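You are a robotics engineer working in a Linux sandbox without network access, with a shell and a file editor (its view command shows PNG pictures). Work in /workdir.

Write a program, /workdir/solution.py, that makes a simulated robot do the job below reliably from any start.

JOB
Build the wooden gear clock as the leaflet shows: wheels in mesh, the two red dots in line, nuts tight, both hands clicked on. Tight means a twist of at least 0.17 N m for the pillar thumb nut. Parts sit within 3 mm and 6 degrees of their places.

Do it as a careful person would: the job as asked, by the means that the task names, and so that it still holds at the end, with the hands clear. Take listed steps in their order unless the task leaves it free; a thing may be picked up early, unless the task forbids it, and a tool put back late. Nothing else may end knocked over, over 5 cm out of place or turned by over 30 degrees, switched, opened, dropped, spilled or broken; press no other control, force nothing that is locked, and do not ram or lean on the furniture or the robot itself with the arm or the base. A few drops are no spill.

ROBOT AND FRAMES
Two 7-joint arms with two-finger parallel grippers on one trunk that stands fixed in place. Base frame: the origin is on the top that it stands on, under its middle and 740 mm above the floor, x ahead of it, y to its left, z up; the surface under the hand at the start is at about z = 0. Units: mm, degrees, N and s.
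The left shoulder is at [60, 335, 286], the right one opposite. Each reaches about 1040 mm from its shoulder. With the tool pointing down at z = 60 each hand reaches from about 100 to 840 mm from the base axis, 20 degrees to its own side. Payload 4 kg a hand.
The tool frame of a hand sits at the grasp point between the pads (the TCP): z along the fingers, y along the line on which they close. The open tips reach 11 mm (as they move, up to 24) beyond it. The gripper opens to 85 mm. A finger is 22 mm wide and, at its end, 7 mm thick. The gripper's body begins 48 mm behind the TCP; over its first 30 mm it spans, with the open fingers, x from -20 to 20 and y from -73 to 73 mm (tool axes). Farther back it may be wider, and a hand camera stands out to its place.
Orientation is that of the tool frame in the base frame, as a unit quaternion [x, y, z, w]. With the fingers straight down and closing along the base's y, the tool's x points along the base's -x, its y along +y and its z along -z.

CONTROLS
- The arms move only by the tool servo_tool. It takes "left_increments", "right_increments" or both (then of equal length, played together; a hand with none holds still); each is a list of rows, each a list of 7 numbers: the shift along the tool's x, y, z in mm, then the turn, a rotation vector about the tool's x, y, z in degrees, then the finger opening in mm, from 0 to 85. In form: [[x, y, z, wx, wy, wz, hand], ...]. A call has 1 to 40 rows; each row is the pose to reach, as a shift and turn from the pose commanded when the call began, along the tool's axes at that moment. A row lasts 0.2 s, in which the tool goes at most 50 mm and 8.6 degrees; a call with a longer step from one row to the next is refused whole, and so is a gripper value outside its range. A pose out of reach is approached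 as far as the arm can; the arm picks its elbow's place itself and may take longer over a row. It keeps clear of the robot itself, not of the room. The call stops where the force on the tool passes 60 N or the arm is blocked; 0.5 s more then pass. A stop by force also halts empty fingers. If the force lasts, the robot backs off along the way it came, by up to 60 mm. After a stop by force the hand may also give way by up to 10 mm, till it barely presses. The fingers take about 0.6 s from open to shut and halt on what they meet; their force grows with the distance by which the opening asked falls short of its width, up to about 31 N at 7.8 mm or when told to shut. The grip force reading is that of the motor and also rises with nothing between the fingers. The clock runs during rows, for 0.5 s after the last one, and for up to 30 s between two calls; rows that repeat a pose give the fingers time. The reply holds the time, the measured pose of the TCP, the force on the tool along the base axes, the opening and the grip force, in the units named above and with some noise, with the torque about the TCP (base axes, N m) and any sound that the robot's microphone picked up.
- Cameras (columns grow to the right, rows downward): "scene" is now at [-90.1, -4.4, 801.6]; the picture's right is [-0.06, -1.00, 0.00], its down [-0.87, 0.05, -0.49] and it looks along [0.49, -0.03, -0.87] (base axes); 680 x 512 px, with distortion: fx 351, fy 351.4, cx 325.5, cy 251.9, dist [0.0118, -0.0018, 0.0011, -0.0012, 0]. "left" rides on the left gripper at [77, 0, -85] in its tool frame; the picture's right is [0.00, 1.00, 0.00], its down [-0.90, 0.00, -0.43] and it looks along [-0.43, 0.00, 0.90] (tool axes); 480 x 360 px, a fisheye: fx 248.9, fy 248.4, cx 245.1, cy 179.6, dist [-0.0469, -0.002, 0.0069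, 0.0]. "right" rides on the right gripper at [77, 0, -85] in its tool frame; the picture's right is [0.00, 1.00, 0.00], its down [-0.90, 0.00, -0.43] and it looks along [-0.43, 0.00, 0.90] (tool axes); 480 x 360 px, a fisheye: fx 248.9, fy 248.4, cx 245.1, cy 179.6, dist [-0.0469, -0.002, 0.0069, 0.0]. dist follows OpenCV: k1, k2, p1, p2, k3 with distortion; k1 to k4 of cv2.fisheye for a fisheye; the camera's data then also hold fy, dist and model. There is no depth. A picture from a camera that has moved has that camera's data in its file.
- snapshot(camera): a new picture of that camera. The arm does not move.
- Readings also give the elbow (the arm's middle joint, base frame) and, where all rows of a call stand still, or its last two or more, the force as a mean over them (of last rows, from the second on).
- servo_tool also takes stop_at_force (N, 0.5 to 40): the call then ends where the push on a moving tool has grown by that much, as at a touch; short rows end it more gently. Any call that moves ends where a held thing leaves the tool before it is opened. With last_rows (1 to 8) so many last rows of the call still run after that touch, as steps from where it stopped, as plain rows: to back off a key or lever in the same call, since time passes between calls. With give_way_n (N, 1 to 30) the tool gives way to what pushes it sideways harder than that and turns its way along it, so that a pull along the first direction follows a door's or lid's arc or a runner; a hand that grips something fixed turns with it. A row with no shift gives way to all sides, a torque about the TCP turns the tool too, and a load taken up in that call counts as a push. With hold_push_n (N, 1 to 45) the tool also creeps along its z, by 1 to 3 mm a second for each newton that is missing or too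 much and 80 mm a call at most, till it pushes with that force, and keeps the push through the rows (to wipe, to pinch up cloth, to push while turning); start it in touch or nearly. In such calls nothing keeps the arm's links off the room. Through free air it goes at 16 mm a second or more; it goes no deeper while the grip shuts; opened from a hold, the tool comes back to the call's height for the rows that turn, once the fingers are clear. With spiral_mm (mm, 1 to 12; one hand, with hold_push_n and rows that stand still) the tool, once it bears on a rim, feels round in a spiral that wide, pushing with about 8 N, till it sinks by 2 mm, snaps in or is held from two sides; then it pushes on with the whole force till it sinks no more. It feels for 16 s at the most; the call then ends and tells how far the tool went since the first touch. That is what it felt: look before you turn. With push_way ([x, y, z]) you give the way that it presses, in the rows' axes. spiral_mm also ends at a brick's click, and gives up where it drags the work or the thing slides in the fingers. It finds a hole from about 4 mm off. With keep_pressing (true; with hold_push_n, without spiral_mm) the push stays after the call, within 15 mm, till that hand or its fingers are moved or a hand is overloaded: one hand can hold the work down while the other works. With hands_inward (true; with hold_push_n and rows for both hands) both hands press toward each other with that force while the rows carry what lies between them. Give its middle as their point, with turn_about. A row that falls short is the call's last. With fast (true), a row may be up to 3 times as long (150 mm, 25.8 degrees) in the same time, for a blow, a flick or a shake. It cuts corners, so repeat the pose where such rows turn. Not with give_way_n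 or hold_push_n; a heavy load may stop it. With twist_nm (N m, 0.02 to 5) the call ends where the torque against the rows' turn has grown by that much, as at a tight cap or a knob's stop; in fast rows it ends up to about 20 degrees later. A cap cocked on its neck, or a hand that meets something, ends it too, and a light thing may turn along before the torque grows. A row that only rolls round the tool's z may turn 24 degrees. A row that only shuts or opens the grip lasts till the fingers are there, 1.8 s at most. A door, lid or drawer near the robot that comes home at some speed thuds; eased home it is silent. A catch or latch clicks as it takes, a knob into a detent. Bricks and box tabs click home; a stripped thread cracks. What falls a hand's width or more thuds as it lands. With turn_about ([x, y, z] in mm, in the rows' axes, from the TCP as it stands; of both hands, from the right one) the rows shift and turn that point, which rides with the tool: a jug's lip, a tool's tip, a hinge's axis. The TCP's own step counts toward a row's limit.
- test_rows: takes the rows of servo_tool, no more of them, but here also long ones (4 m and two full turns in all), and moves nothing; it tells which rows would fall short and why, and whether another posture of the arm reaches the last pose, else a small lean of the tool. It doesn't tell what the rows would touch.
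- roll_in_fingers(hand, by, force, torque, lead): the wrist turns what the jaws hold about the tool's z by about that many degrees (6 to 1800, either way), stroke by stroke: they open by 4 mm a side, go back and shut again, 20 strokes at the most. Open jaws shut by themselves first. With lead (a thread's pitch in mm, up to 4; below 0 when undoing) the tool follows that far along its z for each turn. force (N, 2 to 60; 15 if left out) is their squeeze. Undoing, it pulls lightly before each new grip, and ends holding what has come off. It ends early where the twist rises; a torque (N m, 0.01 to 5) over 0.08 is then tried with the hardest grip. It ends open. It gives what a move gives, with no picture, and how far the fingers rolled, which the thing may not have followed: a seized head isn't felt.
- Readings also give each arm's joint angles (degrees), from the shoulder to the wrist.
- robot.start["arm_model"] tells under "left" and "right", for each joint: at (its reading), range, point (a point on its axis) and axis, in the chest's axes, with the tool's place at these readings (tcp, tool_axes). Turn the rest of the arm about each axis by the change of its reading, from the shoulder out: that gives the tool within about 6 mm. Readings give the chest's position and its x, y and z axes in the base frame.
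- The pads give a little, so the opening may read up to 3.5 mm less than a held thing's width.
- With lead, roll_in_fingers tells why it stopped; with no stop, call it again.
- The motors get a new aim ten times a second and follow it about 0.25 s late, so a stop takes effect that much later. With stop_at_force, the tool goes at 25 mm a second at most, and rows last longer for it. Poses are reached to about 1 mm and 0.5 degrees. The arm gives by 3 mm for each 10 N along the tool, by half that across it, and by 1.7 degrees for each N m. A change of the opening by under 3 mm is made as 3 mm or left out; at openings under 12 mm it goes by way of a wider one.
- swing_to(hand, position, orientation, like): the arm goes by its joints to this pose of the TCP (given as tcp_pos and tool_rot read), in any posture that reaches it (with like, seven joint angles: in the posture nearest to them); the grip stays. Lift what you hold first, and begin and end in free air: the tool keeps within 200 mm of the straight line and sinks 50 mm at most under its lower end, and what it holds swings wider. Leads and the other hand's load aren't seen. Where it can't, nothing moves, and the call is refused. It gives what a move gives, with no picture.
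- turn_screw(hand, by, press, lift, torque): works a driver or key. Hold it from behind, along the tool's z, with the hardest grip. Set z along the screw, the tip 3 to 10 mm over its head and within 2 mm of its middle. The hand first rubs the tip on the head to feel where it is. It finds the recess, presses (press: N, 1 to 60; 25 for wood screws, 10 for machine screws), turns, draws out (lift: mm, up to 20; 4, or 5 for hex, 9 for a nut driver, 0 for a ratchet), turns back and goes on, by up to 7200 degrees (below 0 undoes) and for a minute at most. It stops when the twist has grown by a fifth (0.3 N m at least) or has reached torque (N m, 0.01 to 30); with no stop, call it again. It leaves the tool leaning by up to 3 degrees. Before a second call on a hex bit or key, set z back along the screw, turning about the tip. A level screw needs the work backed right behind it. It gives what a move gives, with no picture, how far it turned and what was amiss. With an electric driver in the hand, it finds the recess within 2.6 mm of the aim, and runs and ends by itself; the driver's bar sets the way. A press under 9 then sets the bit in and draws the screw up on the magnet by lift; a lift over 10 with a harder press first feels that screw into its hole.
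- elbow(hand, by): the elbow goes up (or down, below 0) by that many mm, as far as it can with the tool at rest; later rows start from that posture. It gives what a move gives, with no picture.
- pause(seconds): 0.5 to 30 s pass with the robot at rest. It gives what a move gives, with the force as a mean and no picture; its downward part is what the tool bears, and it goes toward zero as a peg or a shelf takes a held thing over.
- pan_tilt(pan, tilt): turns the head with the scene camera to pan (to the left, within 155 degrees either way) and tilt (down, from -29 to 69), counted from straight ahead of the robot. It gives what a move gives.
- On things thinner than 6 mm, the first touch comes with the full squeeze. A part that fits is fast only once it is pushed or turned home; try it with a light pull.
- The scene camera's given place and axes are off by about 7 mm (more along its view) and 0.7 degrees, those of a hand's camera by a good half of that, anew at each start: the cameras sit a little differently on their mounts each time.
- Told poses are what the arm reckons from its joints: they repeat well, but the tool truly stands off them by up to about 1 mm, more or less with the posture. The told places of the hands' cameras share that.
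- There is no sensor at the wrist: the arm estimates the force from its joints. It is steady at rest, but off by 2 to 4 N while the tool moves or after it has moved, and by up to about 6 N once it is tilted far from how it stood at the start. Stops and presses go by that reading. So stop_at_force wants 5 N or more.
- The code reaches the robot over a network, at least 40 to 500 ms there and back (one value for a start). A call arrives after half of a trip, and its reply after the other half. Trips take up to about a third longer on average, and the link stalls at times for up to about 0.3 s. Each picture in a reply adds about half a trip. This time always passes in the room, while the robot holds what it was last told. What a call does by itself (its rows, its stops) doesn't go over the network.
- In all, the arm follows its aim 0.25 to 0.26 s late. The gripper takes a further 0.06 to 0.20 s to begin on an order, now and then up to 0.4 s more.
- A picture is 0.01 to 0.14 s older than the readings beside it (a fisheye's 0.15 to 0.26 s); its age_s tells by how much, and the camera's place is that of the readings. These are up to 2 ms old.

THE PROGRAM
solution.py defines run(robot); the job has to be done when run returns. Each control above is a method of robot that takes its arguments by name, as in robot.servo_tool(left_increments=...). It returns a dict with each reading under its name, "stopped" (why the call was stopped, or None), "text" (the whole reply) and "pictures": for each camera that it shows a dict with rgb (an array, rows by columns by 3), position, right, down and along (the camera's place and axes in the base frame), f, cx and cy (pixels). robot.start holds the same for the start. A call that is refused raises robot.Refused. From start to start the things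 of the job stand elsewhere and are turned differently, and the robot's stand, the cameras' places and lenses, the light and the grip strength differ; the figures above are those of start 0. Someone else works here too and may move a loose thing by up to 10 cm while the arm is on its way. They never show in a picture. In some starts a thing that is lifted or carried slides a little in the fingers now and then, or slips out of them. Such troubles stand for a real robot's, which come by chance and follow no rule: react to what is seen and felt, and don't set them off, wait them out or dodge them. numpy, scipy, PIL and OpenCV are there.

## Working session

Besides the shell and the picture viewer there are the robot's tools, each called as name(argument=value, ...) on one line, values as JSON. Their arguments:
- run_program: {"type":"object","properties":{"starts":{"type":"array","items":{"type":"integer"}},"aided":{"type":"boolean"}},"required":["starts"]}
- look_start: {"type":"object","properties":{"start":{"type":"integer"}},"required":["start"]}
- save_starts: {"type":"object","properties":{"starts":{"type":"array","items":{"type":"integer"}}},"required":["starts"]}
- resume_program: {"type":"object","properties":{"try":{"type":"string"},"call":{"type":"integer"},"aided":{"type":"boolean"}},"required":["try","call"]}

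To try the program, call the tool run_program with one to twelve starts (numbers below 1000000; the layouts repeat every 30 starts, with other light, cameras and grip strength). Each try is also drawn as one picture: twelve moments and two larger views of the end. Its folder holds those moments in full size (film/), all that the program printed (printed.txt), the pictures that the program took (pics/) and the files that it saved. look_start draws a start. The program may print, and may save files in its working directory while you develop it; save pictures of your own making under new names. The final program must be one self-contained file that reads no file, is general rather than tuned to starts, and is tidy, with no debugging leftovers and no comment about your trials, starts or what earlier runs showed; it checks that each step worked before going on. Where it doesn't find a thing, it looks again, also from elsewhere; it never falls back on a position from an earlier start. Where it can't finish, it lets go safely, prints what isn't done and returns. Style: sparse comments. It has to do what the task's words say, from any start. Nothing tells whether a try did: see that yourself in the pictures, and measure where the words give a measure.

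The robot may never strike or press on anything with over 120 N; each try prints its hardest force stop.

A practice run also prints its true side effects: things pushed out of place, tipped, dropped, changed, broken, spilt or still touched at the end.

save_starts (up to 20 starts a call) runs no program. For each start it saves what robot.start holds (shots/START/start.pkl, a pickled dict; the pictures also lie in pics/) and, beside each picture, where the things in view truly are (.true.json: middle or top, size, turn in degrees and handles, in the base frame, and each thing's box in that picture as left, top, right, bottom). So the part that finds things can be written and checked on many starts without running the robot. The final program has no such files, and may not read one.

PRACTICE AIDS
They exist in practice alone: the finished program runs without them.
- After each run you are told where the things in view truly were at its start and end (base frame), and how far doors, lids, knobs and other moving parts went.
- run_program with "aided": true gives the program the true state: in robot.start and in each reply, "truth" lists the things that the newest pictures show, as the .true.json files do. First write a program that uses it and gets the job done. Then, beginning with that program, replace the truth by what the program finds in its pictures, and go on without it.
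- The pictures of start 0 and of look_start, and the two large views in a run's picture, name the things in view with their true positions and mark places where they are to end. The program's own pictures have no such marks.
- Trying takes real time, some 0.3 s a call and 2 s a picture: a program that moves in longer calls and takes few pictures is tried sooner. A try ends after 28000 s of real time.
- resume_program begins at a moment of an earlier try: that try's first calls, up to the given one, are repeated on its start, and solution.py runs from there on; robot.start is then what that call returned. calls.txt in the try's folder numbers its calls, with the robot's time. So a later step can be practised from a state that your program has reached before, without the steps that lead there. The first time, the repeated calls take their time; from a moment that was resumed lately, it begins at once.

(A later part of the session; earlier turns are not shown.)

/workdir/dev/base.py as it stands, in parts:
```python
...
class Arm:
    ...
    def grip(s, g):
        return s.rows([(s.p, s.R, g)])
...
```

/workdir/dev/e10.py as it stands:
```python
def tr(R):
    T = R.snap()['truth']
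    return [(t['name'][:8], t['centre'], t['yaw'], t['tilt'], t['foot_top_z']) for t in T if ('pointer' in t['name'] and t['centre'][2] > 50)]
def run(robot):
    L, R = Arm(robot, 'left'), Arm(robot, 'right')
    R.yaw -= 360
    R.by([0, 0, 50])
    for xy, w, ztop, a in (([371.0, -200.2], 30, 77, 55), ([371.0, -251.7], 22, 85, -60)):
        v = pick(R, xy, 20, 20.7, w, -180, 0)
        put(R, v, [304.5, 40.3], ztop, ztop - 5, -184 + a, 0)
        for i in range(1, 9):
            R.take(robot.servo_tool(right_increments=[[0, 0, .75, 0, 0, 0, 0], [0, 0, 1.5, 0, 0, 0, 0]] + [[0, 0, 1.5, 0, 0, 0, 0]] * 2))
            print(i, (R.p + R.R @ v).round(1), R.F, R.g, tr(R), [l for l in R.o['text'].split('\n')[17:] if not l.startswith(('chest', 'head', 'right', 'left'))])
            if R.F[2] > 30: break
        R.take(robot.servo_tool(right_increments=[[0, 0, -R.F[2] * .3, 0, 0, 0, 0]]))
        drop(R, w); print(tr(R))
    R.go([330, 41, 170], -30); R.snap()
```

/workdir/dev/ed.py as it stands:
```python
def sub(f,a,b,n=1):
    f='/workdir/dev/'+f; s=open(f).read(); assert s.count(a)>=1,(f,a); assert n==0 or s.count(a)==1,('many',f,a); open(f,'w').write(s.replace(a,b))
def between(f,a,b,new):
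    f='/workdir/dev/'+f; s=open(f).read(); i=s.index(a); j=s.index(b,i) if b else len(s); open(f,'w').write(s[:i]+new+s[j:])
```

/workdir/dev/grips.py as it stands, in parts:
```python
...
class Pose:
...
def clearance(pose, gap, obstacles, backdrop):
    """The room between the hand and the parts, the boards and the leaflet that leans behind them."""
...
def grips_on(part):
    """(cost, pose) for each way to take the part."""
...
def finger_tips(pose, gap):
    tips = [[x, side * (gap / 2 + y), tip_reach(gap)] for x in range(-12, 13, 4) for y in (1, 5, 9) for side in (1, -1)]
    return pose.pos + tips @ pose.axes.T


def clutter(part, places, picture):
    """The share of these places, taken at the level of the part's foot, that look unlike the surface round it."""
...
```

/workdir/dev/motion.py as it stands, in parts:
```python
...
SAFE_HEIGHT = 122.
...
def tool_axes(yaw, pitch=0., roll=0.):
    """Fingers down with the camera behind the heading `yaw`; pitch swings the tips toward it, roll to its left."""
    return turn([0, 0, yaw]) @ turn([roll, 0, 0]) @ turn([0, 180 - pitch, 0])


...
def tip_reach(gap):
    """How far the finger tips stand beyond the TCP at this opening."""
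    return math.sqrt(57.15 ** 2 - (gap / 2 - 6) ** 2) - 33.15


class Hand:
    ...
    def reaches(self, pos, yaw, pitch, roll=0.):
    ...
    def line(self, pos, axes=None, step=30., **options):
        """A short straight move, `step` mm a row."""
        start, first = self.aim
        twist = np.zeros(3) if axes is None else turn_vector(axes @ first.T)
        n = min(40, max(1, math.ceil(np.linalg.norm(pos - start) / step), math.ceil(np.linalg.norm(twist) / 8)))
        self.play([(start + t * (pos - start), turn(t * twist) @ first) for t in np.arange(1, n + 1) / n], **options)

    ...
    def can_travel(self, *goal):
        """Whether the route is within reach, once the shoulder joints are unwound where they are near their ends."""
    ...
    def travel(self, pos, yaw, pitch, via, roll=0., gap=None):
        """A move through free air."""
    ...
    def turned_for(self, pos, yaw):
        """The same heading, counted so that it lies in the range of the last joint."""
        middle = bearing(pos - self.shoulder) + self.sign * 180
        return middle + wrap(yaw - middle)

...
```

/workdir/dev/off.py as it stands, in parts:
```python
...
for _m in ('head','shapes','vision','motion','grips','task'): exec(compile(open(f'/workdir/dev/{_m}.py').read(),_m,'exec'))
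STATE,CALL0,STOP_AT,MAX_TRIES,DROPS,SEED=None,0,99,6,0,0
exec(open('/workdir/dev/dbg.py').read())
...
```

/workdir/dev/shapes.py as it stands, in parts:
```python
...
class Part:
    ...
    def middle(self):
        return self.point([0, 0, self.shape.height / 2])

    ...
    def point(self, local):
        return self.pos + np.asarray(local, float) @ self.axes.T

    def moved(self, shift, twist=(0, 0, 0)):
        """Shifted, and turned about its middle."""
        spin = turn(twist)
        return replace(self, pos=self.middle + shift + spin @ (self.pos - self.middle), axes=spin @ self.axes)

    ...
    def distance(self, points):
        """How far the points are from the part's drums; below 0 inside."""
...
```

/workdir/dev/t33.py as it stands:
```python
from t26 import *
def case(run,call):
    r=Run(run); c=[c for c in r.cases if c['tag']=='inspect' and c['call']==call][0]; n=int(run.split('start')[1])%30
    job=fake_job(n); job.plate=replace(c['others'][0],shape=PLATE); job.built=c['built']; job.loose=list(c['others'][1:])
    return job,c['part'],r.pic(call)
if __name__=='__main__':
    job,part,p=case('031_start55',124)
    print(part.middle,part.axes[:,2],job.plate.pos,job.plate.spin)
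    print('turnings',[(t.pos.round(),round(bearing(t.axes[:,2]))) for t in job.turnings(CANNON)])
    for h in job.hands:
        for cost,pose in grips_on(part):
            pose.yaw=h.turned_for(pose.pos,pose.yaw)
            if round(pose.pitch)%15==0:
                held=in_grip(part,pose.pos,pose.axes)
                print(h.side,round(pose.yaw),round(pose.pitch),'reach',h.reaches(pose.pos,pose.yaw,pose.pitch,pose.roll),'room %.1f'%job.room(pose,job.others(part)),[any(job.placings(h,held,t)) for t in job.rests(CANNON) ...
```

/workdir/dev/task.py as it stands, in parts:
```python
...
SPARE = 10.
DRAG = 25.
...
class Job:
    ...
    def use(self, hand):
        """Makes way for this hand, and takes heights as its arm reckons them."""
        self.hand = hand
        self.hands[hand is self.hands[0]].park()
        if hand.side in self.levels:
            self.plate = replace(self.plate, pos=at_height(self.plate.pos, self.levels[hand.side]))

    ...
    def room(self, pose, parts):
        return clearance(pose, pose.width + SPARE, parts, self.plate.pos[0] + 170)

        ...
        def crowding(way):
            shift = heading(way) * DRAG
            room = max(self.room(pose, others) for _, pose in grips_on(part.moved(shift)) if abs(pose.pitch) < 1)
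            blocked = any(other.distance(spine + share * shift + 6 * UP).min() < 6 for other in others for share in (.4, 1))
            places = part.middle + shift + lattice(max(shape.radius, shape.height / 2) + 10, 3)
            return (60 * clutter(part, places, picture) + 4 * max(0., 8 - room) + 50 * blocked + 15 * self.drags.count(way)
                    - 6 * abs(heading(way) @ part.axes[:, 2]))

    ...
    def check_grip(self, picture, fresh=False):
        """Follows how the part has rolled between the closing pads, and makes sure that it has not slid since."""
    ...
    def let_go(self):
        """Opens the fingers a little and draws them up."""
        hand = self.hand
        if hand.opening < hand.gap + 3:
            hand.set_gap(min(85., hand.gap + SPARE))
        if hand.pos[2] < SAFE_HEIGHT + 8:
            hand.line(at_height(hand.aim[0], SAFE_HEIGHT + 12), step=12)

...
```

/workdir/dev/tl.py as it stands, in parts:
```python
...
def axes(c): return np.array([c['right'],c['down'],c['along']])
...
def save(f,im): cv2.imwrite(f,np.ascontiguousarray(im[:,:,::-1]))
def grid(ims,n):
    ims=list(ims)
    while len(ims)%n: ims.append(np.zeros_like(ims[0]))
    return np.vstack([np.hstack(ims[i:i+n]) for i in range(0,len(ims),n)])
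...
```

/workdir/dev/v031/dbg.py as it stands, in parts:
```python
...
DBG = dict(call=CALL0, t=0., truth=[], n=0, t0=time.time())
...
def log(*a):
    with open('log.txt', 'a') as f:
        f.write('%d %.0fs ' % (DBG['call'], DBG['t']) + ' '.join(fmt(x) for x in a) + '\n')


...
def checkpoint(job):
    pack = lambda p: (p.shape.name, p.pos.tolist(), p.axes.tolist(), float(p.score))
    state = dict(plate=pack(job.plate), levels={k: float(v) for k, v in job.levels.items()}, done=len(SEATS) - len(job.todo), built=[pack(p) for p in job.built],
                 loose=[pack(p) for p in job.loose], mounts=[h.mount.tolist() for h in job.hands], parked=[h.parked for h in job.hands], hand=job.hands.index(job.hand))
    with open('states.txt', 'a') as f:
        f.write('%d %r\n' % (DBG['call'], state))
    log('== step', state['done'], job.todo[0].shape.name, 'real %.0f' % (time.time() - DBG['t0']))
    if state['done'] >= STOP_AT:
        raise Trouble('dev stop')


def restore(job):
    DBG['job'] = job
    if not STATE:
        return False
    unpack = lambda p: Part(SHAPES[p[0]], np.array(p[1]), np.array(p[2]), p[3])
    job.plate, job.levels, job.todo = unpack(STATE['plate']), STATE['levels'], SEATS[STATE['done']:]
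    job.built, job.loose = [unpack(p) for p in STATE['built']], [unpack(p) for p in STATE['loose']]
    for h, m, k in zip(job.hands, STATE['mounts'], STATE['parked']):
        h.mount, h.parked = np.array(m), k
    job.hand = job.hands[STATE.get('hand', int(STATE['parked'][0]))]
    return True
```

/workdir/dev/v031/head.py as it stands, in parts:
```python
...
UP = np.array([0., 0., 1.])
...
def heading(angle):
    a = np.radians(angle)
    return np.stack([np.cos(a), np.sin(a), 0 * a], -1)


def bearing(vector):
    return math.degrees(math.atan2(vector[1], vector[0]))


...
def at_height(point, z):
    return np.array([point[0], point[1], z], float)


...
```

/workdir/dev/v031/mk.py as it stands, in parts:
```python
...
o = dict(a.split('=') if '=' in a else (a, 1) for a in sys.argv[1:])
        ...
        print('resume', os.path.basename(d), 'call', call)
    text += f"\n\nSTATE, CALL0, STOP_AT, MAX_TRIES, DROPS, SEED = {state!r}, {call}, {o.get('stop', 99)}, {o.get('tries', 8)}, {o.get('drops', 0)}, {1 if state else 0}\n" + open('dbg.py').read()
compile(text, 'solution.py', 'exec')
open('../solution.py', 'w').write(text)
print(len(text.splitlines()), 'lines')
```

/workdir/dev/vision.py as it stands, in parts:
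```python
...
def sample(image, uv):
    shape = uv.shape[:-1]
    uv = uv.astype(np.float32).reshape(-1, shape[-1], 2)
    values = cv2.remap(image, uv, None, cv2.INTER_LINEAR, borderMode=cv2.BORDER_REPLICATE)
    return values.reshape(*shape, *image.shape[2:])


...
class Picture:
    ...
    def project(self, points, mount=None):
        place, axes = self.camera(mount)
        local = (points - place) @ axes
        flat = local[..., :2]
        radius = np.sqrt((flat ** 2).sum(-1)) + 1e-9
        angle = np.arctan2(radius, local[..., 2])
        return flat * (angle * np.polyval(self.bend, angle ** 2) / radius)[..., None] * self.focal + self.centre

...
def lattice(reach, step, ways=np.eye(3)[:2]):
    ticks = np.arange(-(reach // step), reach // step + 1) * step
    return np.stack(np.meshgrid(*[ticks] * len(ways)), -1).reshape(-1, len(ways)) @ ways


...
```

View /workdir/v/a.png

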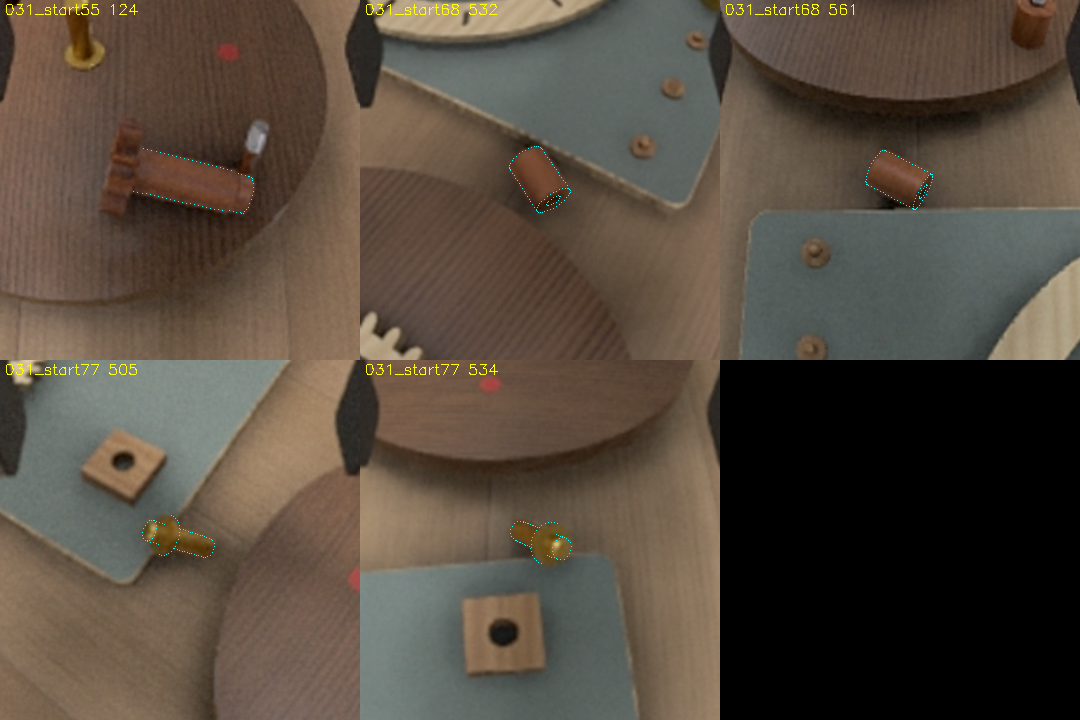

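```bash
cd /workdir/runs; d=$(ls -d 031_start77*); awk '$1>=470' $d/log.txt | grep -v '~' | cut -c1-170 | head -50; d=$(ls -d 031_start68*); awk '$1>=470' $d/log.txt | grep -v '~' | cut -c1-170 | head -60
```

```text
472 888s inspected left arbor pin [240.9 272.1 11.6] 0.00 -60.2 0.58 [0.58] ERR[-0.10 -0.90 -0.70] T0
473 888s grip left 41.0 [240.8 272.1 50.7] 37.3 -16.0 0.00 9.30 to seat
480 897s hover [-0.39 0.31 0.04] 0.56 ERR[-0.50 -0.50 -0.60] T0
482 902s closed 9.70 [0.08 -0.26 -0.17] [-0.50 0.00 -0.80] J [-11 29 -16 142 -7 22 146]
484 904s    offset 1.00 0.33 0.33 0.26
484 904s in hand [-10.9 0.00 37.4] [0.00 0.10 0.00] [0.00 0.00 -1.20] 0.25 ERR[0.60 0.30 -0.60] T0
488 906s    DROP arbor pin 2 [240.6 272.3 138.9]
488 910s    ! servo_tool heard: thud
488 910s    oops it slipped out of the fingers
489 911s TROUBLE arbor pin it slipped out of the fingers
497 918s    stock arbor pin [267.6 228.6 12.8] 131.9 0.45 ERR[-0.40 -0.40 -1.20] T128
505 936s inspected left arbor pin [258.4 238.2 25.2] 131.4 139.6 0.54 [0.30 0.54] ERR[-0.40 -0.50 -0.50] T128
506 936s grip left 191.9 [276.7 218.8 29.4] 133.4 5.00 0.00 9.30 to rest T101
513 948s hover [-0.03 0.63 -0.54] 0.56 ERR[-0.70 -0.10 -1.00] T128
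514 952s    oops the fingers came down on something
516 956s TROUBLE arbor pin the fingers came down on something
524 964s    stock arbor pin [267.4 229.0 12.9] 133.1 0.50 ERR[0.40 0.00 -1.10] T128
534 986s inspected right arbor pin [258.0 239.2 26.4] 130.5 139.6 0.53 [0.32 0.53] ERR[-0.10 0.10 0.90] T128
535 986s grip right 174.2 [274.2 220.9 29.9] -48.6 0.00 0.00 9.30 to rest T101
542 996s hover [-0.07 -0.24 -0.93] 0.52 ERR[-0.10 -0.10 -0.00] T128
543 1000s    oops the fingers came down on something
545 1004s TROUBLE arbor pin the fingers came down on something
555 1018s    stock arbor pin [266.7 229.7 13.9] 127.9 0.50 ERR[-0.30 0.70 -0.10] T128
563 1036s inspected left arbor pin [257.6 239.7 24.8] 127.4 124.1 0.51 [0.25 0.51 0.12 0.16 0.16 0.14 0.13 0.10] ERR[0.00 0.30 0.10] T128
564 1036s grip left 231.0 [275.5 219.9 30.0] 132.1 5.00 0.00 9.30 to rest T101
571 1054s hover [0.39 -0.29 -0.57] 0.51 ERR[0.30 -0.10 -0.50] T128
572 1058s    oops the fingers came down on something
574 1062s TROUBLE arbor pin the fingers came down on something
582 1070s    stock arbor pin [266.5 229.9 13.4] 125.1 0.47 ERR[-0.50 0.90 -0.60] T128
592 1096s inspected right arbor pin [257.8 239.4 25.8] 130.7 139.5 0.52 [0.30 0.52 0.22 0.00 0.24 0.23 0.18 0.10 0.09 0.00] ERR[-0.40 0.20 0.30] T128
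593 1096s grip right 224.5 [275.3 219.2 30.1] -49.0 -5.00 0.00 9.30 to rest T101
600 1111s hover [-0.23 0.59 0.80] 0.51 ERR[-0.60 0.80 1.10] T128
602 1116s closed 9.90 [1.62 1.18 4.15] [0.50 -1.10 4.50] J [50 57 -32 76 28 52 45]
604 1117s    offset 0.50 0.44 0.44 0.41
604 1117s in hand [25.9 0.00 10.9] [-0.00 0.30 0.00] [-0.00 -0.00 1.18] 0.38 ERR[-0.90 0.30 1.10] T127
606 1120s    oops it cannot be seated as it lies in the fingers
610 1129s TROUBLE arbor pin it cannot be seated as it lies in the fingers
620 1145s inspected left arbor pin [258.4 242.6 25.6] 127.1 120.2 0.51 [0.26 0.51 0.12 0.17 0.17 0.16 0.11 0.09 0.05 0.05] ERR[-1.10 1.30 0.90] T127
621 1145s grip left 266.0 [274.4 221.2 30.8] 126.9 5.00 0.00 9.30 to rest T101
628 1162s hover [0.96 -1.51 -1.41] 0.54 ERR[-0.20 -0.20 -0.50] T127
629 1166s    oops the fingers came down on something
631 1170s TROUBLE arbor pin the fingers came down on something
639 1178s    stock arbor pin [267.1 231.1 12.7] 128.6 0.49 ERR[0.10 1.10 -1.30] T127
649 1202s inspected right arbor pin [258.8 241.3 25.4] 131.0 120.5 0.53 [0.36 0.53] ERR[-0.10 0.70 -0.30] T127
650 1202s grip right 259.6 [275.0 220.1 29.6] -52.7 -5.00 0.00 9.30 to rest T101
657 1212s hover [0.01 0.18 0.75] 0.52 ERR[-0.10 0.80 0.50] T127
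659 1217s closed 9.90 [1.90 1.48 4.75] [2.00 0.00 5.70] J [48 59 -37 76 34 53 38]
661 1218s    offset -0.50 0.48 0.48 0.46
661 1218s in hand [25.7 0.00 11.3] [-0.01 -0.57 0.00] [-0.00 0.00 -2.29] 0.43 ERR[-1.00 1.50 0.50] T128
663 1221s    oops it cannot be seated as it lies in the fingers
472 724s    DROP ring pillar 7 [230.8 -204.6 130.9]
472 728s    ! servo_tool heard: thud
472 728s    oops it slipped out of the fingers
473 730s TROUBLE ring pillar it slipped out of the fingers
484 745s    stock ring pillar [380.3 -110.7 13.0] 1.68 0.69 ERR[-0.70 0.30 1.00] T0
484 745s    stock ring pillar [230.8 -188.4 11.1] 87.2 0.62 ERR[-1.20 0.60 3.10] T90
492 758s inspected right ring pillar [380.7 -110.9 0.07] 0.00 -0.01 0.75 [0.75] ERR[-0.30 0.10 0.10] T0
493 758s grip right 0.00 [380.7 -110.9 31.0] -60.0 0.00 0.00 17.2 to seat
500 766s hover [0.35 -1.00 -1.48] 0.74 ERR[0.00 -0.90 -1.40] T0
502 771s closed 17.9 [-0.04 0.26 -0.22] [-0.60 0.00 0.50] J [46 37 17 118 -22 27 107]
504 772s    offset -0.50 0.57 0.57 0.57
504 772s in hand [-0.11 0.00 30.7] [-0.00 0.00 0.00] [0.00 0.00 0.02] 0.55 ERR[0.10 0.20 -1.40] T0
510 779s    offset -0.50 0.60 0.60 0.57
510 779s in hand [-0.11 0.00 30.7] [-0.00 0.00 -0.00] [-0.00 0.00 0.01] 0.57 ERR[-0.20 -0.40 -1.70] T0
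510 779s    plate [0.39 0.23 0.00] -0.12 0.70 ERR[0.20 -0.10 0.10] T0 S0.2
510 779s    near [-0.45 0.58 0.00] 0.37
514 784s    offset -1.00 0.60 0.60 0.54
514 784s in hand [-0.11 0.00 30.7] [-0.00 0.00 -0.00] [-0.00 0.00 0.01] 0.54 ERR[0.10 0.10 -1.20] T0
514 784s    plate [0.32 -0.74 0.00] -0.03 0.65 ERR[0.00 -0.30 0.10] T0 S0.2
516 789s    rise [0.74 -0.31 35.9] [-0.50 -1.60 0.50] True
516 789s    rise [0.74 -0.31 35.9] [-0.50 -1.60 0.50] True
517 793s    rise [0.24 -0.11 21.1] [0.80 -0.10 1.40] False
518 798s    rise [-0.51 -0.08 -1.45] [1.20 0.80 1.00] False
524 805s    plate [0.66 0.35 0.00] 0.55 0.71 ERR[0.40 -0.20 0.10] T0 S-0.3
524 805s seated? [-0.28 -0.08 -0.34] 0.00 -0.00 0.40 ERR[0.20 0.30 -0.20] T0
524 805s DONE ring pillar
524 805s == step 6 ring pillar real 2131
532 814s inspected right ring pillar [242.3 -194.9 9.20] 90.9 -96.4 0.68 [0.24 0.68] ERR[-0.10 0.10 1.00] T90
533 814s grip right 74.7 [248.9 -198.6 27.4] -29.7 -45.0 0.00 17.2 to rest T0
540 826s hover [0.07 0.12 -1.89] 0.71 ERR[-0.10 0.10 -0.90] T90
541 829s    oops the fingers came down on something
543 833s TROUBLE ring pillar the fingers came down on something
551 841s    stock ring pillar [232.0 -189.2 7.95] 92.0 0.65 ERR[0.00 -0.20 -0.00] T90
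551 841s    spare ring pillar [455.8 -331.2 16.6] 57.4 0.26 ERR[160.8 -208.2 -26.4] T0
561 860s inspected left ring pillar [242.3 -195.0 9.05] 91.1 -29.3 0.67 [0.22 0.67] ERR[0.10 0.20 0.80] T90
562 860s grip left 88.4 [246.1 -197.3 28.7] -31.4 -30.0 0.00 17.2 to rest T0
565 868s hover [-0.13 0.03 -0.03] 0.70 ERR[0.00 0.40 0.80] T90
566 872s    oops the fingers came down on something
568 876s TROUBLE ring pillar the fingers came down on something
578 890s    stock ring pillar [231.5 -188.9 9.19] 91.2 0.65 ERR[-0.50 0.10 1.20] T90
586 901s inspected right ring pillar [241.8 -194.5 9.83] 90.4 -108.2 0.67 [0.22 0.67] ERR[-0.60 0.50 1.70] T90
587 901s grip right 114.0 [248.4 -198.3 28.3] -30.0 -45.0 0.00 17.2 to rest T0
594 912s hover [0.32 -0.18 -2.98] 0.73 ERR[-0.30 0.30 -1.20] T90
595 916s    oops the fingers came down on something
597 920s TROUBLE ring pillar the fingers came down on something
605 928s    stock ring pillar [231.8 -189.3 8.34] 92.5 0.68 ERR[-0.20 -0.30 0.30] T90
605 928s    spare ring pillar [454.4 -333.6 16.1] 57.2 0.33 ERR[222.4 -144.6 8.10] T90
605 928s    swing right [-27.4 7.80 -70.3 134.4 10.6 43.6 99.5] [233.1 -190.5 166.8]
615 949s inspected left ring pillar [242.5 -194.8 8.86] 91.9 -36.3 0.66 [0.22 0.66] ERR[0.30 0.40 0.50] T90
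616 949s grip left 128.8 [246.2 -197.1 28.2] -31.5 -30.0 0.00 17.2 to rest T0
619 958s hover [-0.53 -0.26 -0.05] 0.69 ERR[-0.30 0.20 0.40] T90
620 961s    oops the fingers came down on something
622 965s TROUBLE ring pillar the fingers came down on something
622 965s    swing left [48.9 72.8 -59.7 37.3 32.5 105.8 128.3] [244.8 -197.6 134.4]
632 980s    stock ring pillar [231.5 -188.6 10.2] 88.6 0.65 ERR[-0.50 0.40 2.20] T90
640 991s inspected right ring pillar [241.7 -194.8 9.68] 90.5 48.1 0.66 [0.22 0.66] ERR[-0.60 0.30 1.60] T90
641 991s grip right 154.0 [248.3 -198.8 28.1] -31.0 -45.0 0.00 17.2 to rest T0
648 1002s hover [0.25 -0.14 -2.69] 0.72 ERR[-0.30 0.20 -1.10] T90
649 1006s    oops the fingers came down on something
651 1009s TROUBLE ring pillar the fingers came down on something
```

```bash
cd /workdir/dev; cat ed.py; cat > /tmp/e.py <<'E'
from ed import *
between('task.py','    def drag(self, part, picture):','    def check_grip(','''    def crowding(self, part, way, picture):
        """How hemmed in the part would still be after it has been dragged along this heading."""
        others, shift = self.others(part), heading(way) * DRAG
        grips = sorted(grips_on(part.moved(shift)), key=lambda grip: grip[0])[:12]
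        cost = min(40 * clutter(part, finger_tips(pose, pose.width + SPARE), picture) + 4 * max(0., 8 - self.room(pose, others))
                   for _, pose in grips) if grips else 0.
        cost += 40 * clutter(part, part.middle + shift + lattice(max(part.shape.radius, part.shape.height / 2), 3), picture)
        spine = part.point(np.outer([.1, .5, .9], UP * part.shape.height)) + 6 * UP
        cost += 50 * any(other.distance(spine + share * shift).min() < 6 for other in others for share in (.4, 1))
        return cost + 15 * self.drags.count(way) - 6 * abs(heading(way) @ part.axes[:, 2])

    def drag(self, part, picture):
        """Draws a part that cannot be gripped toward open space, pressing on it with the shut finger tips."""
        others, shape = self.others(part), part.shape
        top = part.point([shape.rims[0][0] - 3, 0, shape.rims[0][1]]) if part.stands else part.middle + UP * (shape.radius - 4)
        start = top + UP * tip_reach(0)
        ways = sorted(range(0, 360, 30), key=lambda way: self.crowding(part, way, picture))[:4]
        log('   ways', [(way, round(self.crowding(part, way, picture))) for way in ways])  #DBG
        self.misses, self.failed_grips = 0, []
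        for way, hand, swing in product(ways, sorted(self.hands, key=lambda hand: hand is not self.hand), range(0, 360, 45)):
            end, yaw = start + heading(way) * DRAG, hand.turned_for(start, way + swing)
            if all(hand.reaches(p, yaw, 0) and clearance(Pose(p, tool_axes(yaw), yaw), 0, others, np.inf) > 1 for p in (start, end)):
                self.use(hand)
                if hand.can_travel(start, yaw, 0, SAFE_HEIGHT):
                    log('drag', hand.side, way, yaw, start)  #DBG
                    self.drags.append(way)
                    hand.travel(start + 15 * UP, yaw, 0, SAFE_HEIGHT, gap=0.)
                    hand.shift(-UP * (15 + shape.radius), step=1.5, stop_at_force=5)
                    hand.line(at_height(end, hand.aim[0][2]), step=2.5, hold_push_n=5)
                    log('dragged', hand.pos - end, hand.force, hand.stopped)  #DBG
                    self.let_go()
                    part = part.moved(.7 * (end - start))
                    break
        self.loose.append(part)

''')
E
python3 /tmp/e.py 2>&1 || (cp /tmp/e.py e10.py; python3 e10.py); sed -i 's/job.hand=job.hands\[p.hand.side=="right"\]//' t36.py; cat > t36.py <<'E'
from t33 import *
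for run,call in (('031_start55',124),('031_start68',532),('031_start68',561),('031_start77',505),('031_start77',534)):
    job,part,p=case(run,call); job.hand=job.hands[p.hand.side=='right']
    for h in job.hands: h.can_travel=lambda *a:True; h.travel=lambda *a,**k:None; h.shift=lambda *a,**k:None; h.line=lambda *a,**k:None; h.parked=True; h.set_gap=lambda *a:None
    os.environ['V']='1'; t=time.time(); say(run,part.middle,'axis',bearing(part.axes[:,2])); job.drag(part,p); print('%.1fs'%(time.time()-t))
    print([round(job.crowding(part,w,p)) for w in range(0,360,30)])
E
python3 t36.py 2>&1 | cut -c1-200 | tail -40
```

```text
def sub(f,a,b,n=1):
    f='/workdir/dev/'+f; s=open(f).read(); assert s.count(a)>=1,(f,a); assert n==0 or s.count(a)==1,('many',f,a); open(f,'w').write(s.replace(a,b))
def between(f,a,b,new):
    f='/workdir/dev/'+f; s=open(f).read(); i=s.index(a); j=s.index(b,i) if b else len(s); open(f,'w').write(s[:i]+new+s[j:])
Traceback (most recent call last):
  File "/tmp/e.py", line 1, in <module>
    from ed import *
ModuleNotFoundError: No module named 'ed'
031_start55 [174.6 -20.1 44.5] axis 173.0
   ways [[0 8] [330 9] [30 10] [300 10]]
drag right 0 -0.00 [174.6 -20.1 81.7]
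dragged [130.4 -449.9 278.3] [0.00 0.00 0.00] None
0.4s
[23, 10, 15, 15, 19, 32, 65, 64, 94, 88, 10, 9]
031_start68 [231.9 -188.9 9.01] axis 150.3
   ways [[210 10] [330 11] [180 16] [0 30]]
drag left 210 210.0 [231.9 -188.9 37.3]
dragged [119.8 671.4 322.7] [0.00 0.00 0.00] None
0.4s
[30, 67, 113, 110, 108, 55, 68, 113, 144, 151, 117, 42]
031_start68 [232.1 -188.8 8.82] axis 148.6
   ways [[180 29] [210 36] [330 38] [0 45]]
drag left 180 180.0 [232.1 -188.8 37.1]
dragged [122.9 658.8 322.9] [0.00 0.00 0.00] None
0.4s
[45, 60, 128, 129, 119, 108, 98, 144, 161, 160, 123, 95]
031_start77 [267.6 228.5 13.5] axis -46.6
   ways [[180 8] [150 23] [30 30] [0 31]]
drag right 180 -180.0 [267.6 228.5 42.2]
dragged [87.4 -698.5 317.8] [0.00 0.00 0.00] None
0.4s
[31, 30, 59, 77, 89, 108, 103, 99, 111, 111, 110, 60]
031_start77 [266.9 229.1 14.9] axis -48.6
   ways [[120 16] [150 21] [90 30] [60 37]]
drag right 120 -240.0 [266.9 229.1 43.6]
dragged [75.6 -720.7 316.4] [0.00 0.00 0.00] None
0.4s
[76, 40, 110, 127, 110, 116, 78, 116, 191, 189, 188, 137]
```

```bash
cd /workdir/dev; cat > t38.py <<'E'
from t33 import *
ims=[]
for run,call in (('031_start55',124),('031_start68',532),('031_start68',561),('031_start77',505),('031_start77',534)):
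    job,part,p=case(run,call)
    g=np.arange(-90,90,.5); X,Y=np.meshgrid(-g,-g,indexing='ij')
    P=np.stack([part.middle[0]+X,part.middle[1]+Y,0*X+part.middle[2]],-1)
    im=np.ascontiguousarray(gam(sample(p.rgb,p.project(P)),.8))
    for w in range(0,360,30):
        h=heading(w)*50; cv2.putText(im,'%d'%job.crowding(part,w,p),(int(170-h[1]*2),int(185-h[0]*2)),0,.45,(255,255,0))
    cv2.putText(im,run+' %d'%call,(4,14),0,.5,(255,255,0)); ims.append(im)
save('/workdir/v/a.png',grid(ims,3))
E
python3 t38.py 2>&1 | cut -c1-400
```

```text
(no output)
```

View /workdir/v/a.png

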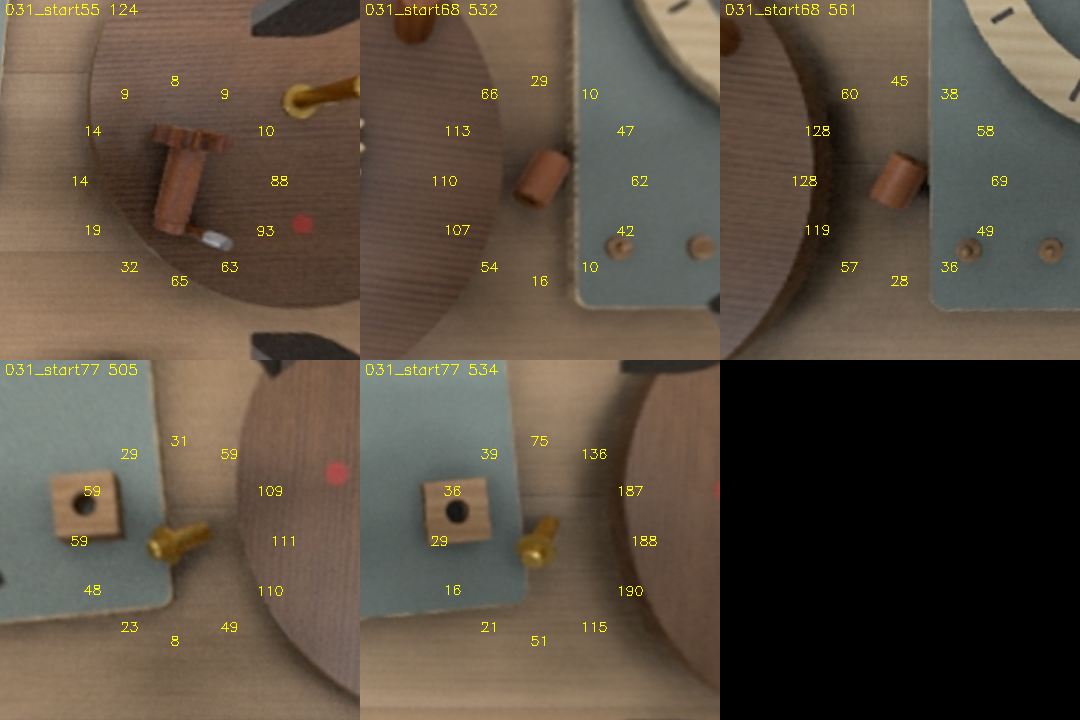

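```bash
cd /workdir/dev; cat > t39.py <<'E'
from t33 import *
job,part,p=case('031_start68',532)
for w in (180,210,240,270,330,0):
    shift=heading(w)*DRAG
    grips=sorted(grips_on(part.moved(shift)), key=lambda grip: grip[0])[:12]
    print(w,[(round(g.pitch),round(clutter(part, finger_tips(g, g.width + SPARE), p),2),round(job.room(g,job.others(part)))) for _,g in grips[:6]],clutter(part, part.middle + shift + lattice(12, 3), p))
print(p.eye)
E
python3 t39.py | cut -c1-220
```

```text
180 [(-45, np.float64(0.0), -5), (-35, np.float64(0.0), 3), (35, np.float64(0.0), 3), (-50, np.float64(0.0), -5), (-40, np.float64(0.0), -3), (40, np.float64(0.0), -3)] 0.0
210 [(-45, np.float64(0.47), -1), (-35, np.float64(0.21), 10), (35, np.float64(0.21), 7), (-50, np.float64(0.5), -3), (-40, np.float64(0.44), 2), (40, np.float64(0.44), 2)] 0.11842105263157894
240 [(-45, np.float64(0.88), -1), (-35, np.float64(0.59), 15), (35, np.float64(0.59), 7), (-50, np.float64(0.95), -3), (-40, np.float64(0.84), 2), (40, np.float64(0.84), 2)] 0.4675324675324675
270 [(-45, np.float64(1.0), -1), (-35, np.float64(1.0), 18), (35, np.float64(1.0), 8), (-50, np.float64(1.0), -3), (-40, np.float64(1.0), 2), (40, np.float64(1.0), 2)] 0.6438356164383562
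330 [(-45, np.float64(0.43), -5), (-35, np.float64(0.21), 11), (35, np.float64(0.21), 7), (-50, np.float64(0.45), -5), (-40, np.float64(0.4), -3), (40, np.float64(0.4), -3)] 0.203125
0 [(-45, np.float64(0.1), -6), (-35, np.float64(0.0), -1), (35, np.float64(0.0), -1), (-50, np.float64(0.07), -8), (-40, np.float64(0.1), -6), (40, np.float64(0.1), -6)] 0.0
[ 182.67 -100.1   205.75]
```

```bash
cd /workdir/dev; cat > e10.py <<'E'
from ed import *
between('task.py','    def crowding(self, part, way, picture):','    def drag(','''    def crowding(self, part, way, picture):
        """How hemmed in the part would still be after it has been dragged along this heading."""
        others, shape, shift = self.others(part), part.shape, heading(way) * DRAG
        grips = sorted(grips_on(part.moved(shift)), key=lambda grip: grip[0])[:12]
        room = max((self.room(pose, others) for _, pose in grips), default=8.)
        ground = part.middle + 1.5 * shift + lattice(max(shape.radius, shape.height / 2) + 5, 3)
        spine = part.point(np.outer([.1, .5, .9], UP * shape.height)) + 6 * UP
        blocked = any(other.distance(spine + share * shift).min() < 6 for other in others for share in (.4, 1))
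        return (80 * clutter(part, ground, picture) + 3 * max(0., 8 - room) + 50 * blocked + 10 * self.drags.count(way)
                - 6 * abs(heading(way) @ part.axes[:, 2]))

''')
E
python3 e10.py; python3 t36.py 2>&1 | cut -c1-200 | grep -v dragged | tail -40
```

```text
031_start55 [174.6 -20.1 44.5] axis 173.0
   ways [[0 5] [330 6] [30 6] [300 8]]
drag right 0 -0.00 [174.6 -20.1 81.7]
0.2s
[15, 6, 8, 10, 11, 23, 62, 61, 83, 81, 8, 6]
031_start68 [231.9 -188.9 9.01] axis 150.3
   ways [[180 11] [0 21] [330 25] [210 26]]
drag left 180 180.0 [231.9 -188.9 37.3]
0.3s
[21, 43, 97, 94, 92, 90, 75, 120, 153, 150, 123, 79]
031_start68 [232.1 -188.8 8.82] axis 148.6
   ways [[180 24] [0 36] [150 40] [30 44]]
drag left 180 180.0 [232.1 -188.8 37.1]
0.2s
[36, 44, 118, 123, 114, 90, 88, 143, 173, 157, 137, 107]
031_start77 [267.6 228.5 13.5] axis -46.6
   ways [[180 5] [150 19] [0 31] [210 37]]
drag right 180 -180.0 [267.6 228.5 42.2]
0.1s
[31, 41, 47, 73, 85, 95, 89, 87, 95, 94, 93, 43]
031_start77 [266.9 229.1 14.9] axis -48.6
   ways [[120 12] [90 31] [30 33] [150 34]]
drag right 120 -240.0 [266.9 229.1 43.6]
0.1s
[64, 33, 113, 116, 92, 117, 81, 106, 175, 173, 172, 122]
```

```bash
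cd /workdir/runs; ls | tail -14; d=$(ls -d 031_start68*); sed -n 470,476p $d/calls.txt | cut -c1-200; for x in 68:473 77:489 55:106 80:247 64:275 91:1076 93:272; do r=${x%:*}; c=${x#*:}; d=$(ls -d 031_start$r*); echo $x; awk -v c=$c '$1>=c-2 && $1<=c' $d/log.txt | cut -c1-120; grep -E "^ *$c[ :]" $d/calls.txt | cut -c1-100; done
```

```text
030_start63
030_start80
031_start45
031_start55
031_start64
031_start68
031_start70
031_start73
031_start77
031_start78
031_start80
031_start83
031_start91
031_start93
470 724.2 s test_rows
471 724.5 s test_rows
472 727.9 s servo_tool
473 729.5 s servo_tool
474 729.9 s test_rows
475 735.4 s servo_tool
476 736.5 s servo_tool
68:473
472 724s    DROP ring pillar 7 [230.8 -204.6 130.9]
472 728s    ! servo_tool heard: thud
472 728s    oops it slipped out of the fingers
473 730s TROUBLE ring pillar it slipped out of the fingers
473 729.5 s servo_tool
77:489
488 906s    DROP arbor pin 2 [240.6 272.3 138.9]
488 910s    ! servo_tool heard: thud
488 910s    oops it slipped out of the fingers
489 911s TROUBLE arbor pin it slipped out of the fingers
489 911.0 s servo_tool
55:106
105 204s    DROP cannon pinion 7 [222.5 -25.5 147.9]
105 208s    oops it slipped out of the fingers
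106 209s TROUBLE cannon pinion it slipped out of the fingers
106 209.2 s servo_tool
80:247
245 368s in hand [-5.36 -0.03 34.4] [0.10 0.04 -0.00] [-0.04 -0.09 0.19] 0.71 ERR[0.10 0.50 -0.60] T0 S-2.8
245 368s    plate [0.18 0.03 0.00] 0.04 0.75 ERR[0.40 -0.20 -0.00] T0 S-0.4
245 368s    near [-0.12 0.02 0.00] 0.62
246 368s    DROP minute wheel 1 [286.6 33.3 134.7]
246 371s    oops it slipped out of the fingers
247 372s TROUBLE minute wheel it slipped out of the fingers
247 372.2 s servo_tool
64:275
273 417s in hand [-9.21 -0.02 33.8] [0.02 -0.03 0.00] [0.09 0.02 0.08] 0.76 ERR[0.00 -0.40 1.20] T0 S-2.6
273 417s    plate [0.36 -0.61 0.00] 0.03 0.76 ERR[0.40 0.00 0.20] T0 S0.0
273 417s    near [0.05 -0.19 0.00] 0.63
274 417s    DROP minute wheel 1 [286.7 1.92 135.0]
274 419s    oops it slipped out of the fingers
275 420s TROUBLE minute wheel it slipped out of the fingers
275 420.5 s servo_tool
91:1076
1074 2141s    DROP short hand 2 [309.5 -21.1 124.4]
1074 2145s    oops it slipped out of the fingers
1076 2147s TROUBLE short hand it slipped out of the fingers
1076 2147.2 s servo_tool
93:272
270 390s    DROP ring pillar 3 [370.3 -79.5 105.3]
270 393s    oops it slipped out of the fingers
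272 396s TROUBLE ring pillar it slipped out of the fingers
272 395.7 s servo_tool
```

```bash
cd /workdir/dev; cat > e10.py <<'E'
from ed import *
sub('mk.py','''    text += f"\\n\\nSTATE,''','''    mids = {}
    for item in o['mid'].split(',') if 'mid' in o else ():
        run, at = item.split(':'); at = int(at)
        d = sorted(glob.glob(f'../runs/{run}*'))[0]
        s = [ast.literal_eval(l.split(' ', 1)[1]) for l in open(d + '/states.txt') if int(l.split()[0]) <= at][-1]
        lines = [l.split() for l in open(d + '/log.txt') if int(l.split()[0]) <= at]
        side = [l[3] for l in lines if l[2] == 'grip'][-1]
        place = [float(v) for v in re.search(r'\\[(.*?)\\]', ' '.join([l for l in lines if l[2] == 'inspected'][-1])).group(1).split()]
        s['hand'] = int(side == 'right'); s['parked'] = [side == 'right', side == 'left']; s['call'] = at
        s['loose'] = [p for p in s['loose'] if sum((a - b) ** 2 for a, b in zip(p[1], place)) > 100]
        mids[[float(l.split()[1]) for l in open(d + '/calls.txt') if l.split()[0] == str(at)][0]] = s
    text += f"\\n\\nMIDS = {mids!r}"
    text += f"\\n\\nSTATE,''')
sub('dbg.py','''def restore(job):
    DBG['job'] = job
''','''def restore(job):
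    global STATE, STOP_AT
    DBG['job'] = job
    if MIDS:
        STATE = MIDS[min(MIDS, key=lambda t: abs(t - job.robot.start['time']))]
        DBG['call'], DBG['mid'], STOP_AT = STATE['call'], True, STATE['done'] + 1
''')
sub('dbg.py','''    if state['done'] >= STOP_AT:''','''    if DBG.pop('mid', False):
        job.last_seen = job.hand.pos
    if state['done'] >= STOP_AT:''')
sub('off.py','STATE,CALL0,STOP_AT,MAX_TRIES,DROPS,SEED=None,0,99,6,0,0','STATE,CALL0,STOP_AT,MAX_TRIES,DROPS,SEED,MIDS=None,0,99,6,0,0,{}')
E
python3 e10.py; python3 mk.py tries=9 mid=031_start68:473,031_start77:489,031_start55:106,031_start80:247,031_start64:275,031_start91:1076,031_start93:272; grep -c . ../solution.py
```

```text
2000 lines
1686
```

resume_program(try="031_start55", call=106, aided=true)

```text
start 55: the program crashed; ended at 209 s after 0 calls; force stops 0; side effects: none; picture: runs/032_start55/film.png
truly, at the start (base frame, mm): walnut back plate middle [216.0, -90.0, 35.0], turned 92.0 degrees; brass arbor pin middle [227.0, 146.0, 30.0], turned -23.0 degrees; cannon pinion middle [342.0, 106.0, 44.0], turned -95.0 degrees; minute wheel middle [241.0, 226.0, 30.0], turned -95.0 degrees; hour wheel middle [363.0, 215.0, 38.0], turned -95.0 degrees; chapter ring middle [353.0, -375.0, 23.0], turned -90.0 degrees; ring pillar middle [198.0, -275.0, 27.0], turned -90.0 degrees; ring pillar middle [198.0, -355.0, 27.0], turned -90.0 degrees; ring pillar middle [198.0, -435.0, 27.0], turned -90.0 degrees; pillar thumb nut middle [198.0, -315.0, 21.0], turned -90.0 degrees; pillar thumb nut middle [198.0, -395.0, 21.0], turned -90.0 degrees; pillar thumb nut middle [146.0, -440.0, 6.0], turned -36.0 degrees; short black pointer middle [338.0,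 -349.0, 23.0], turned -90.0 degrees; long black pointer middle [354.0, -401.0, 23.0], turned -90.0 degrees; gear clock leaflet middle [572.0, -140.0, 133.0], turned -91.0 degrees; chapter ring board middle [313.0, -375.0, 12.0], turned -90.0 degrees
truly, at the end (base frame, mm): walnut back plate middle [216.0, -90.0, 35.0], turned 92.0 degrees; brass arbor pin middle [227.0, 146.0, 30.0], turned -23.0 degrees; cannon pinion middle [174.0, -20.0, 43.0], turned -98.0 degrees; minute wheel middle [241.0, 226.0, 30.0], turned -95.0 degrees; hour wheel middle [363.0, 215.0, 38.0], turned -95.0 degrees; chapter ring middle [353.0, -375.0, 23.0], turned -90.0 degrees; ring pillar middle [198.0, -275.0, 27.0], turned -90.0 degrees; ring pillar middle [198.0, -355.0, 27.0], turned -90.0 degrees; ring pillar middle [198.0, -435.0, 27.0], turned -90.0 degrees; pillar thumb nut middle [198.0, -315.0, 21.0], turned -90.0 degrees; pillar thumb nut middle [198.0, -395.0, 21.0], turned -90.0 degrees; pillar thumb nut middle [146.0, -440.0, 6.0], turned -36.0 degrees; short black pointer middle [338.0, -349.0, 23.0], turned -90.0 degrees; long black pointer middle [354.0, -401.0, 23.0], turned -90.0 degrees; wheel rack middle [299.0, 176.0, 13.0], turned -95.0 degrees; chapter ring board middle [313.0, -375.0, 12.0], turned -90.0 degrees
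Traceback (most recent call last):
  File "solution.py", line 1821, in run
    robot = Spy(robot)  #DBG
  File "solution.py", line 1940, in __init__
    DBG['seed'] = SEED or int(np.asarray(robot.start['pictures']['scene']['rgb'])[::16, ::16].sum())
                                         ~~~~~~~~~~~~~~~~~~~~~~~^^^^^^^^^
KeyError: 'scene'
```

```bash
cd /workdir/dev; sed -i 's/{1 if state else 0}/{1 if state or mids else 0}/' mk.py; python3 mk.py tries=9 mid=031_start68:473,031_start77:489,031_start55:106,031_start80:247,031_start64:275,031_start91:1076,031_start93:272
```

```text
2000 lines
```

resume_program(try="031_start55", call=106, aided=true)

```text
start 55: the program ran to its end; ended at 637 s after 273 calls; force stops 0; side effects: none; picture: runs/033_start55/film.png
truly, at the start (base frame, mm): walnut back plate middle [216.0, -90.0, 35.0], turned 92.0 degrees; brass arbor pin middle [227.0, 146.0, 30.0], turned -23.0 degrees; cannon pinion middle [342.0, 106.0, 44.0], turned -95.0 degrees; minute wheel middle [241.0, 226.0, 30.0], turned -95.0 degrees; hour wheel middle [363.0, 215.0, 38.0], turned -95.0 degrees; chapter ring middle [353.0, -375.0, 23.0], turned -90.0 degrees; ring pillar middle [198.0, -275.0, 27.0], turned -90.0 degrees; ring pillar middle [198.0, -355.0, 27.0], turned -90.0 degrees; ring pillar middle [198.0, -435.0, 27.0], turned -90.0 degrees; pillar thumb nut middle [198.0, -315.0, 21.0], turned -90.0 degrees; pillar thumb nut middle [198.0, -395.0, 21.0], turned -90.0 degrees; pillar thumb nut middle [146.0, -440.0, 6.0], turned -36.0 degrees; short black pointer middle [338.0, -349.0, 23.0], turned -90.0 degrees; long black pointer middle [354.0, -401.0, 23.0], turned -90.0 degrees; gear clock leaflet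 middle [572.0, -140.0, 133.0], turned -91.0 degrees; chapter ring board middle [313.0, -375.0, 12.0], turned -90.0 degrees
truly, at the end (base frame, mm): walnut back plate middle [216.0, -90.0, 35.0], turned 92.0 degrees; brass arbor pin middle [227.0, 146.0, 30.0], turned -23.0 degrees; cannon pinion middle [216.0, -90.0, 59.0], turned -69.0 degrees; minute wheel middle [241.0, 226.0, 30.0], turned -95.0 degrees; hour wheel middle [363.0, 215.0, 38.0], turned -95.0 degrees; chapter ring middle [353.0, -375.0, 23.0], turned -90.0 degrees; ring pillar middle [198.0, -275.0, 27.0], turned -90.0 degrees; ring pillar middle [198.0, -355.0, 27.0], turned -90.0 degrees; ring pillar middle [198.0, -435.0, 27.0], turned -90.0 degrees; pillar thumb nut middle [198.0, -315.0, 21.0], turned -90.0 degrees; pillar thumb nut middle [198.0, -395.0, 21.0], turned -90.0 degrees; pillar thumb nut middle [146.0, -440.0, 6.0], turned -36.0 degrees; short black pointer middle [338.0, -349.0, 23.0], turned -90.0 degrees; long black pointer middle [354.0, -401.0, 23.0], turned -90.0 degrees; chapter ring board middle [313.0, -375.0, 12.0], turned -90.0 degrees; green cloth middle [182.0, 529.0, 17.0], its own corners [[141.0, 644.0, 1.0], [170.0, 552.0, 1.0], [298.0, 433.0, 1.0], [117.0, 492.0, 1.0]], 25% lying open
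Stopped. dev stop.
Not fitted: arbor pin, minute wheel, hour wheel, ring pillar, ring pillar, ring pillar, chapter ring, thumb nut, thumb nut, thumb nut, short hand, long hand.
```

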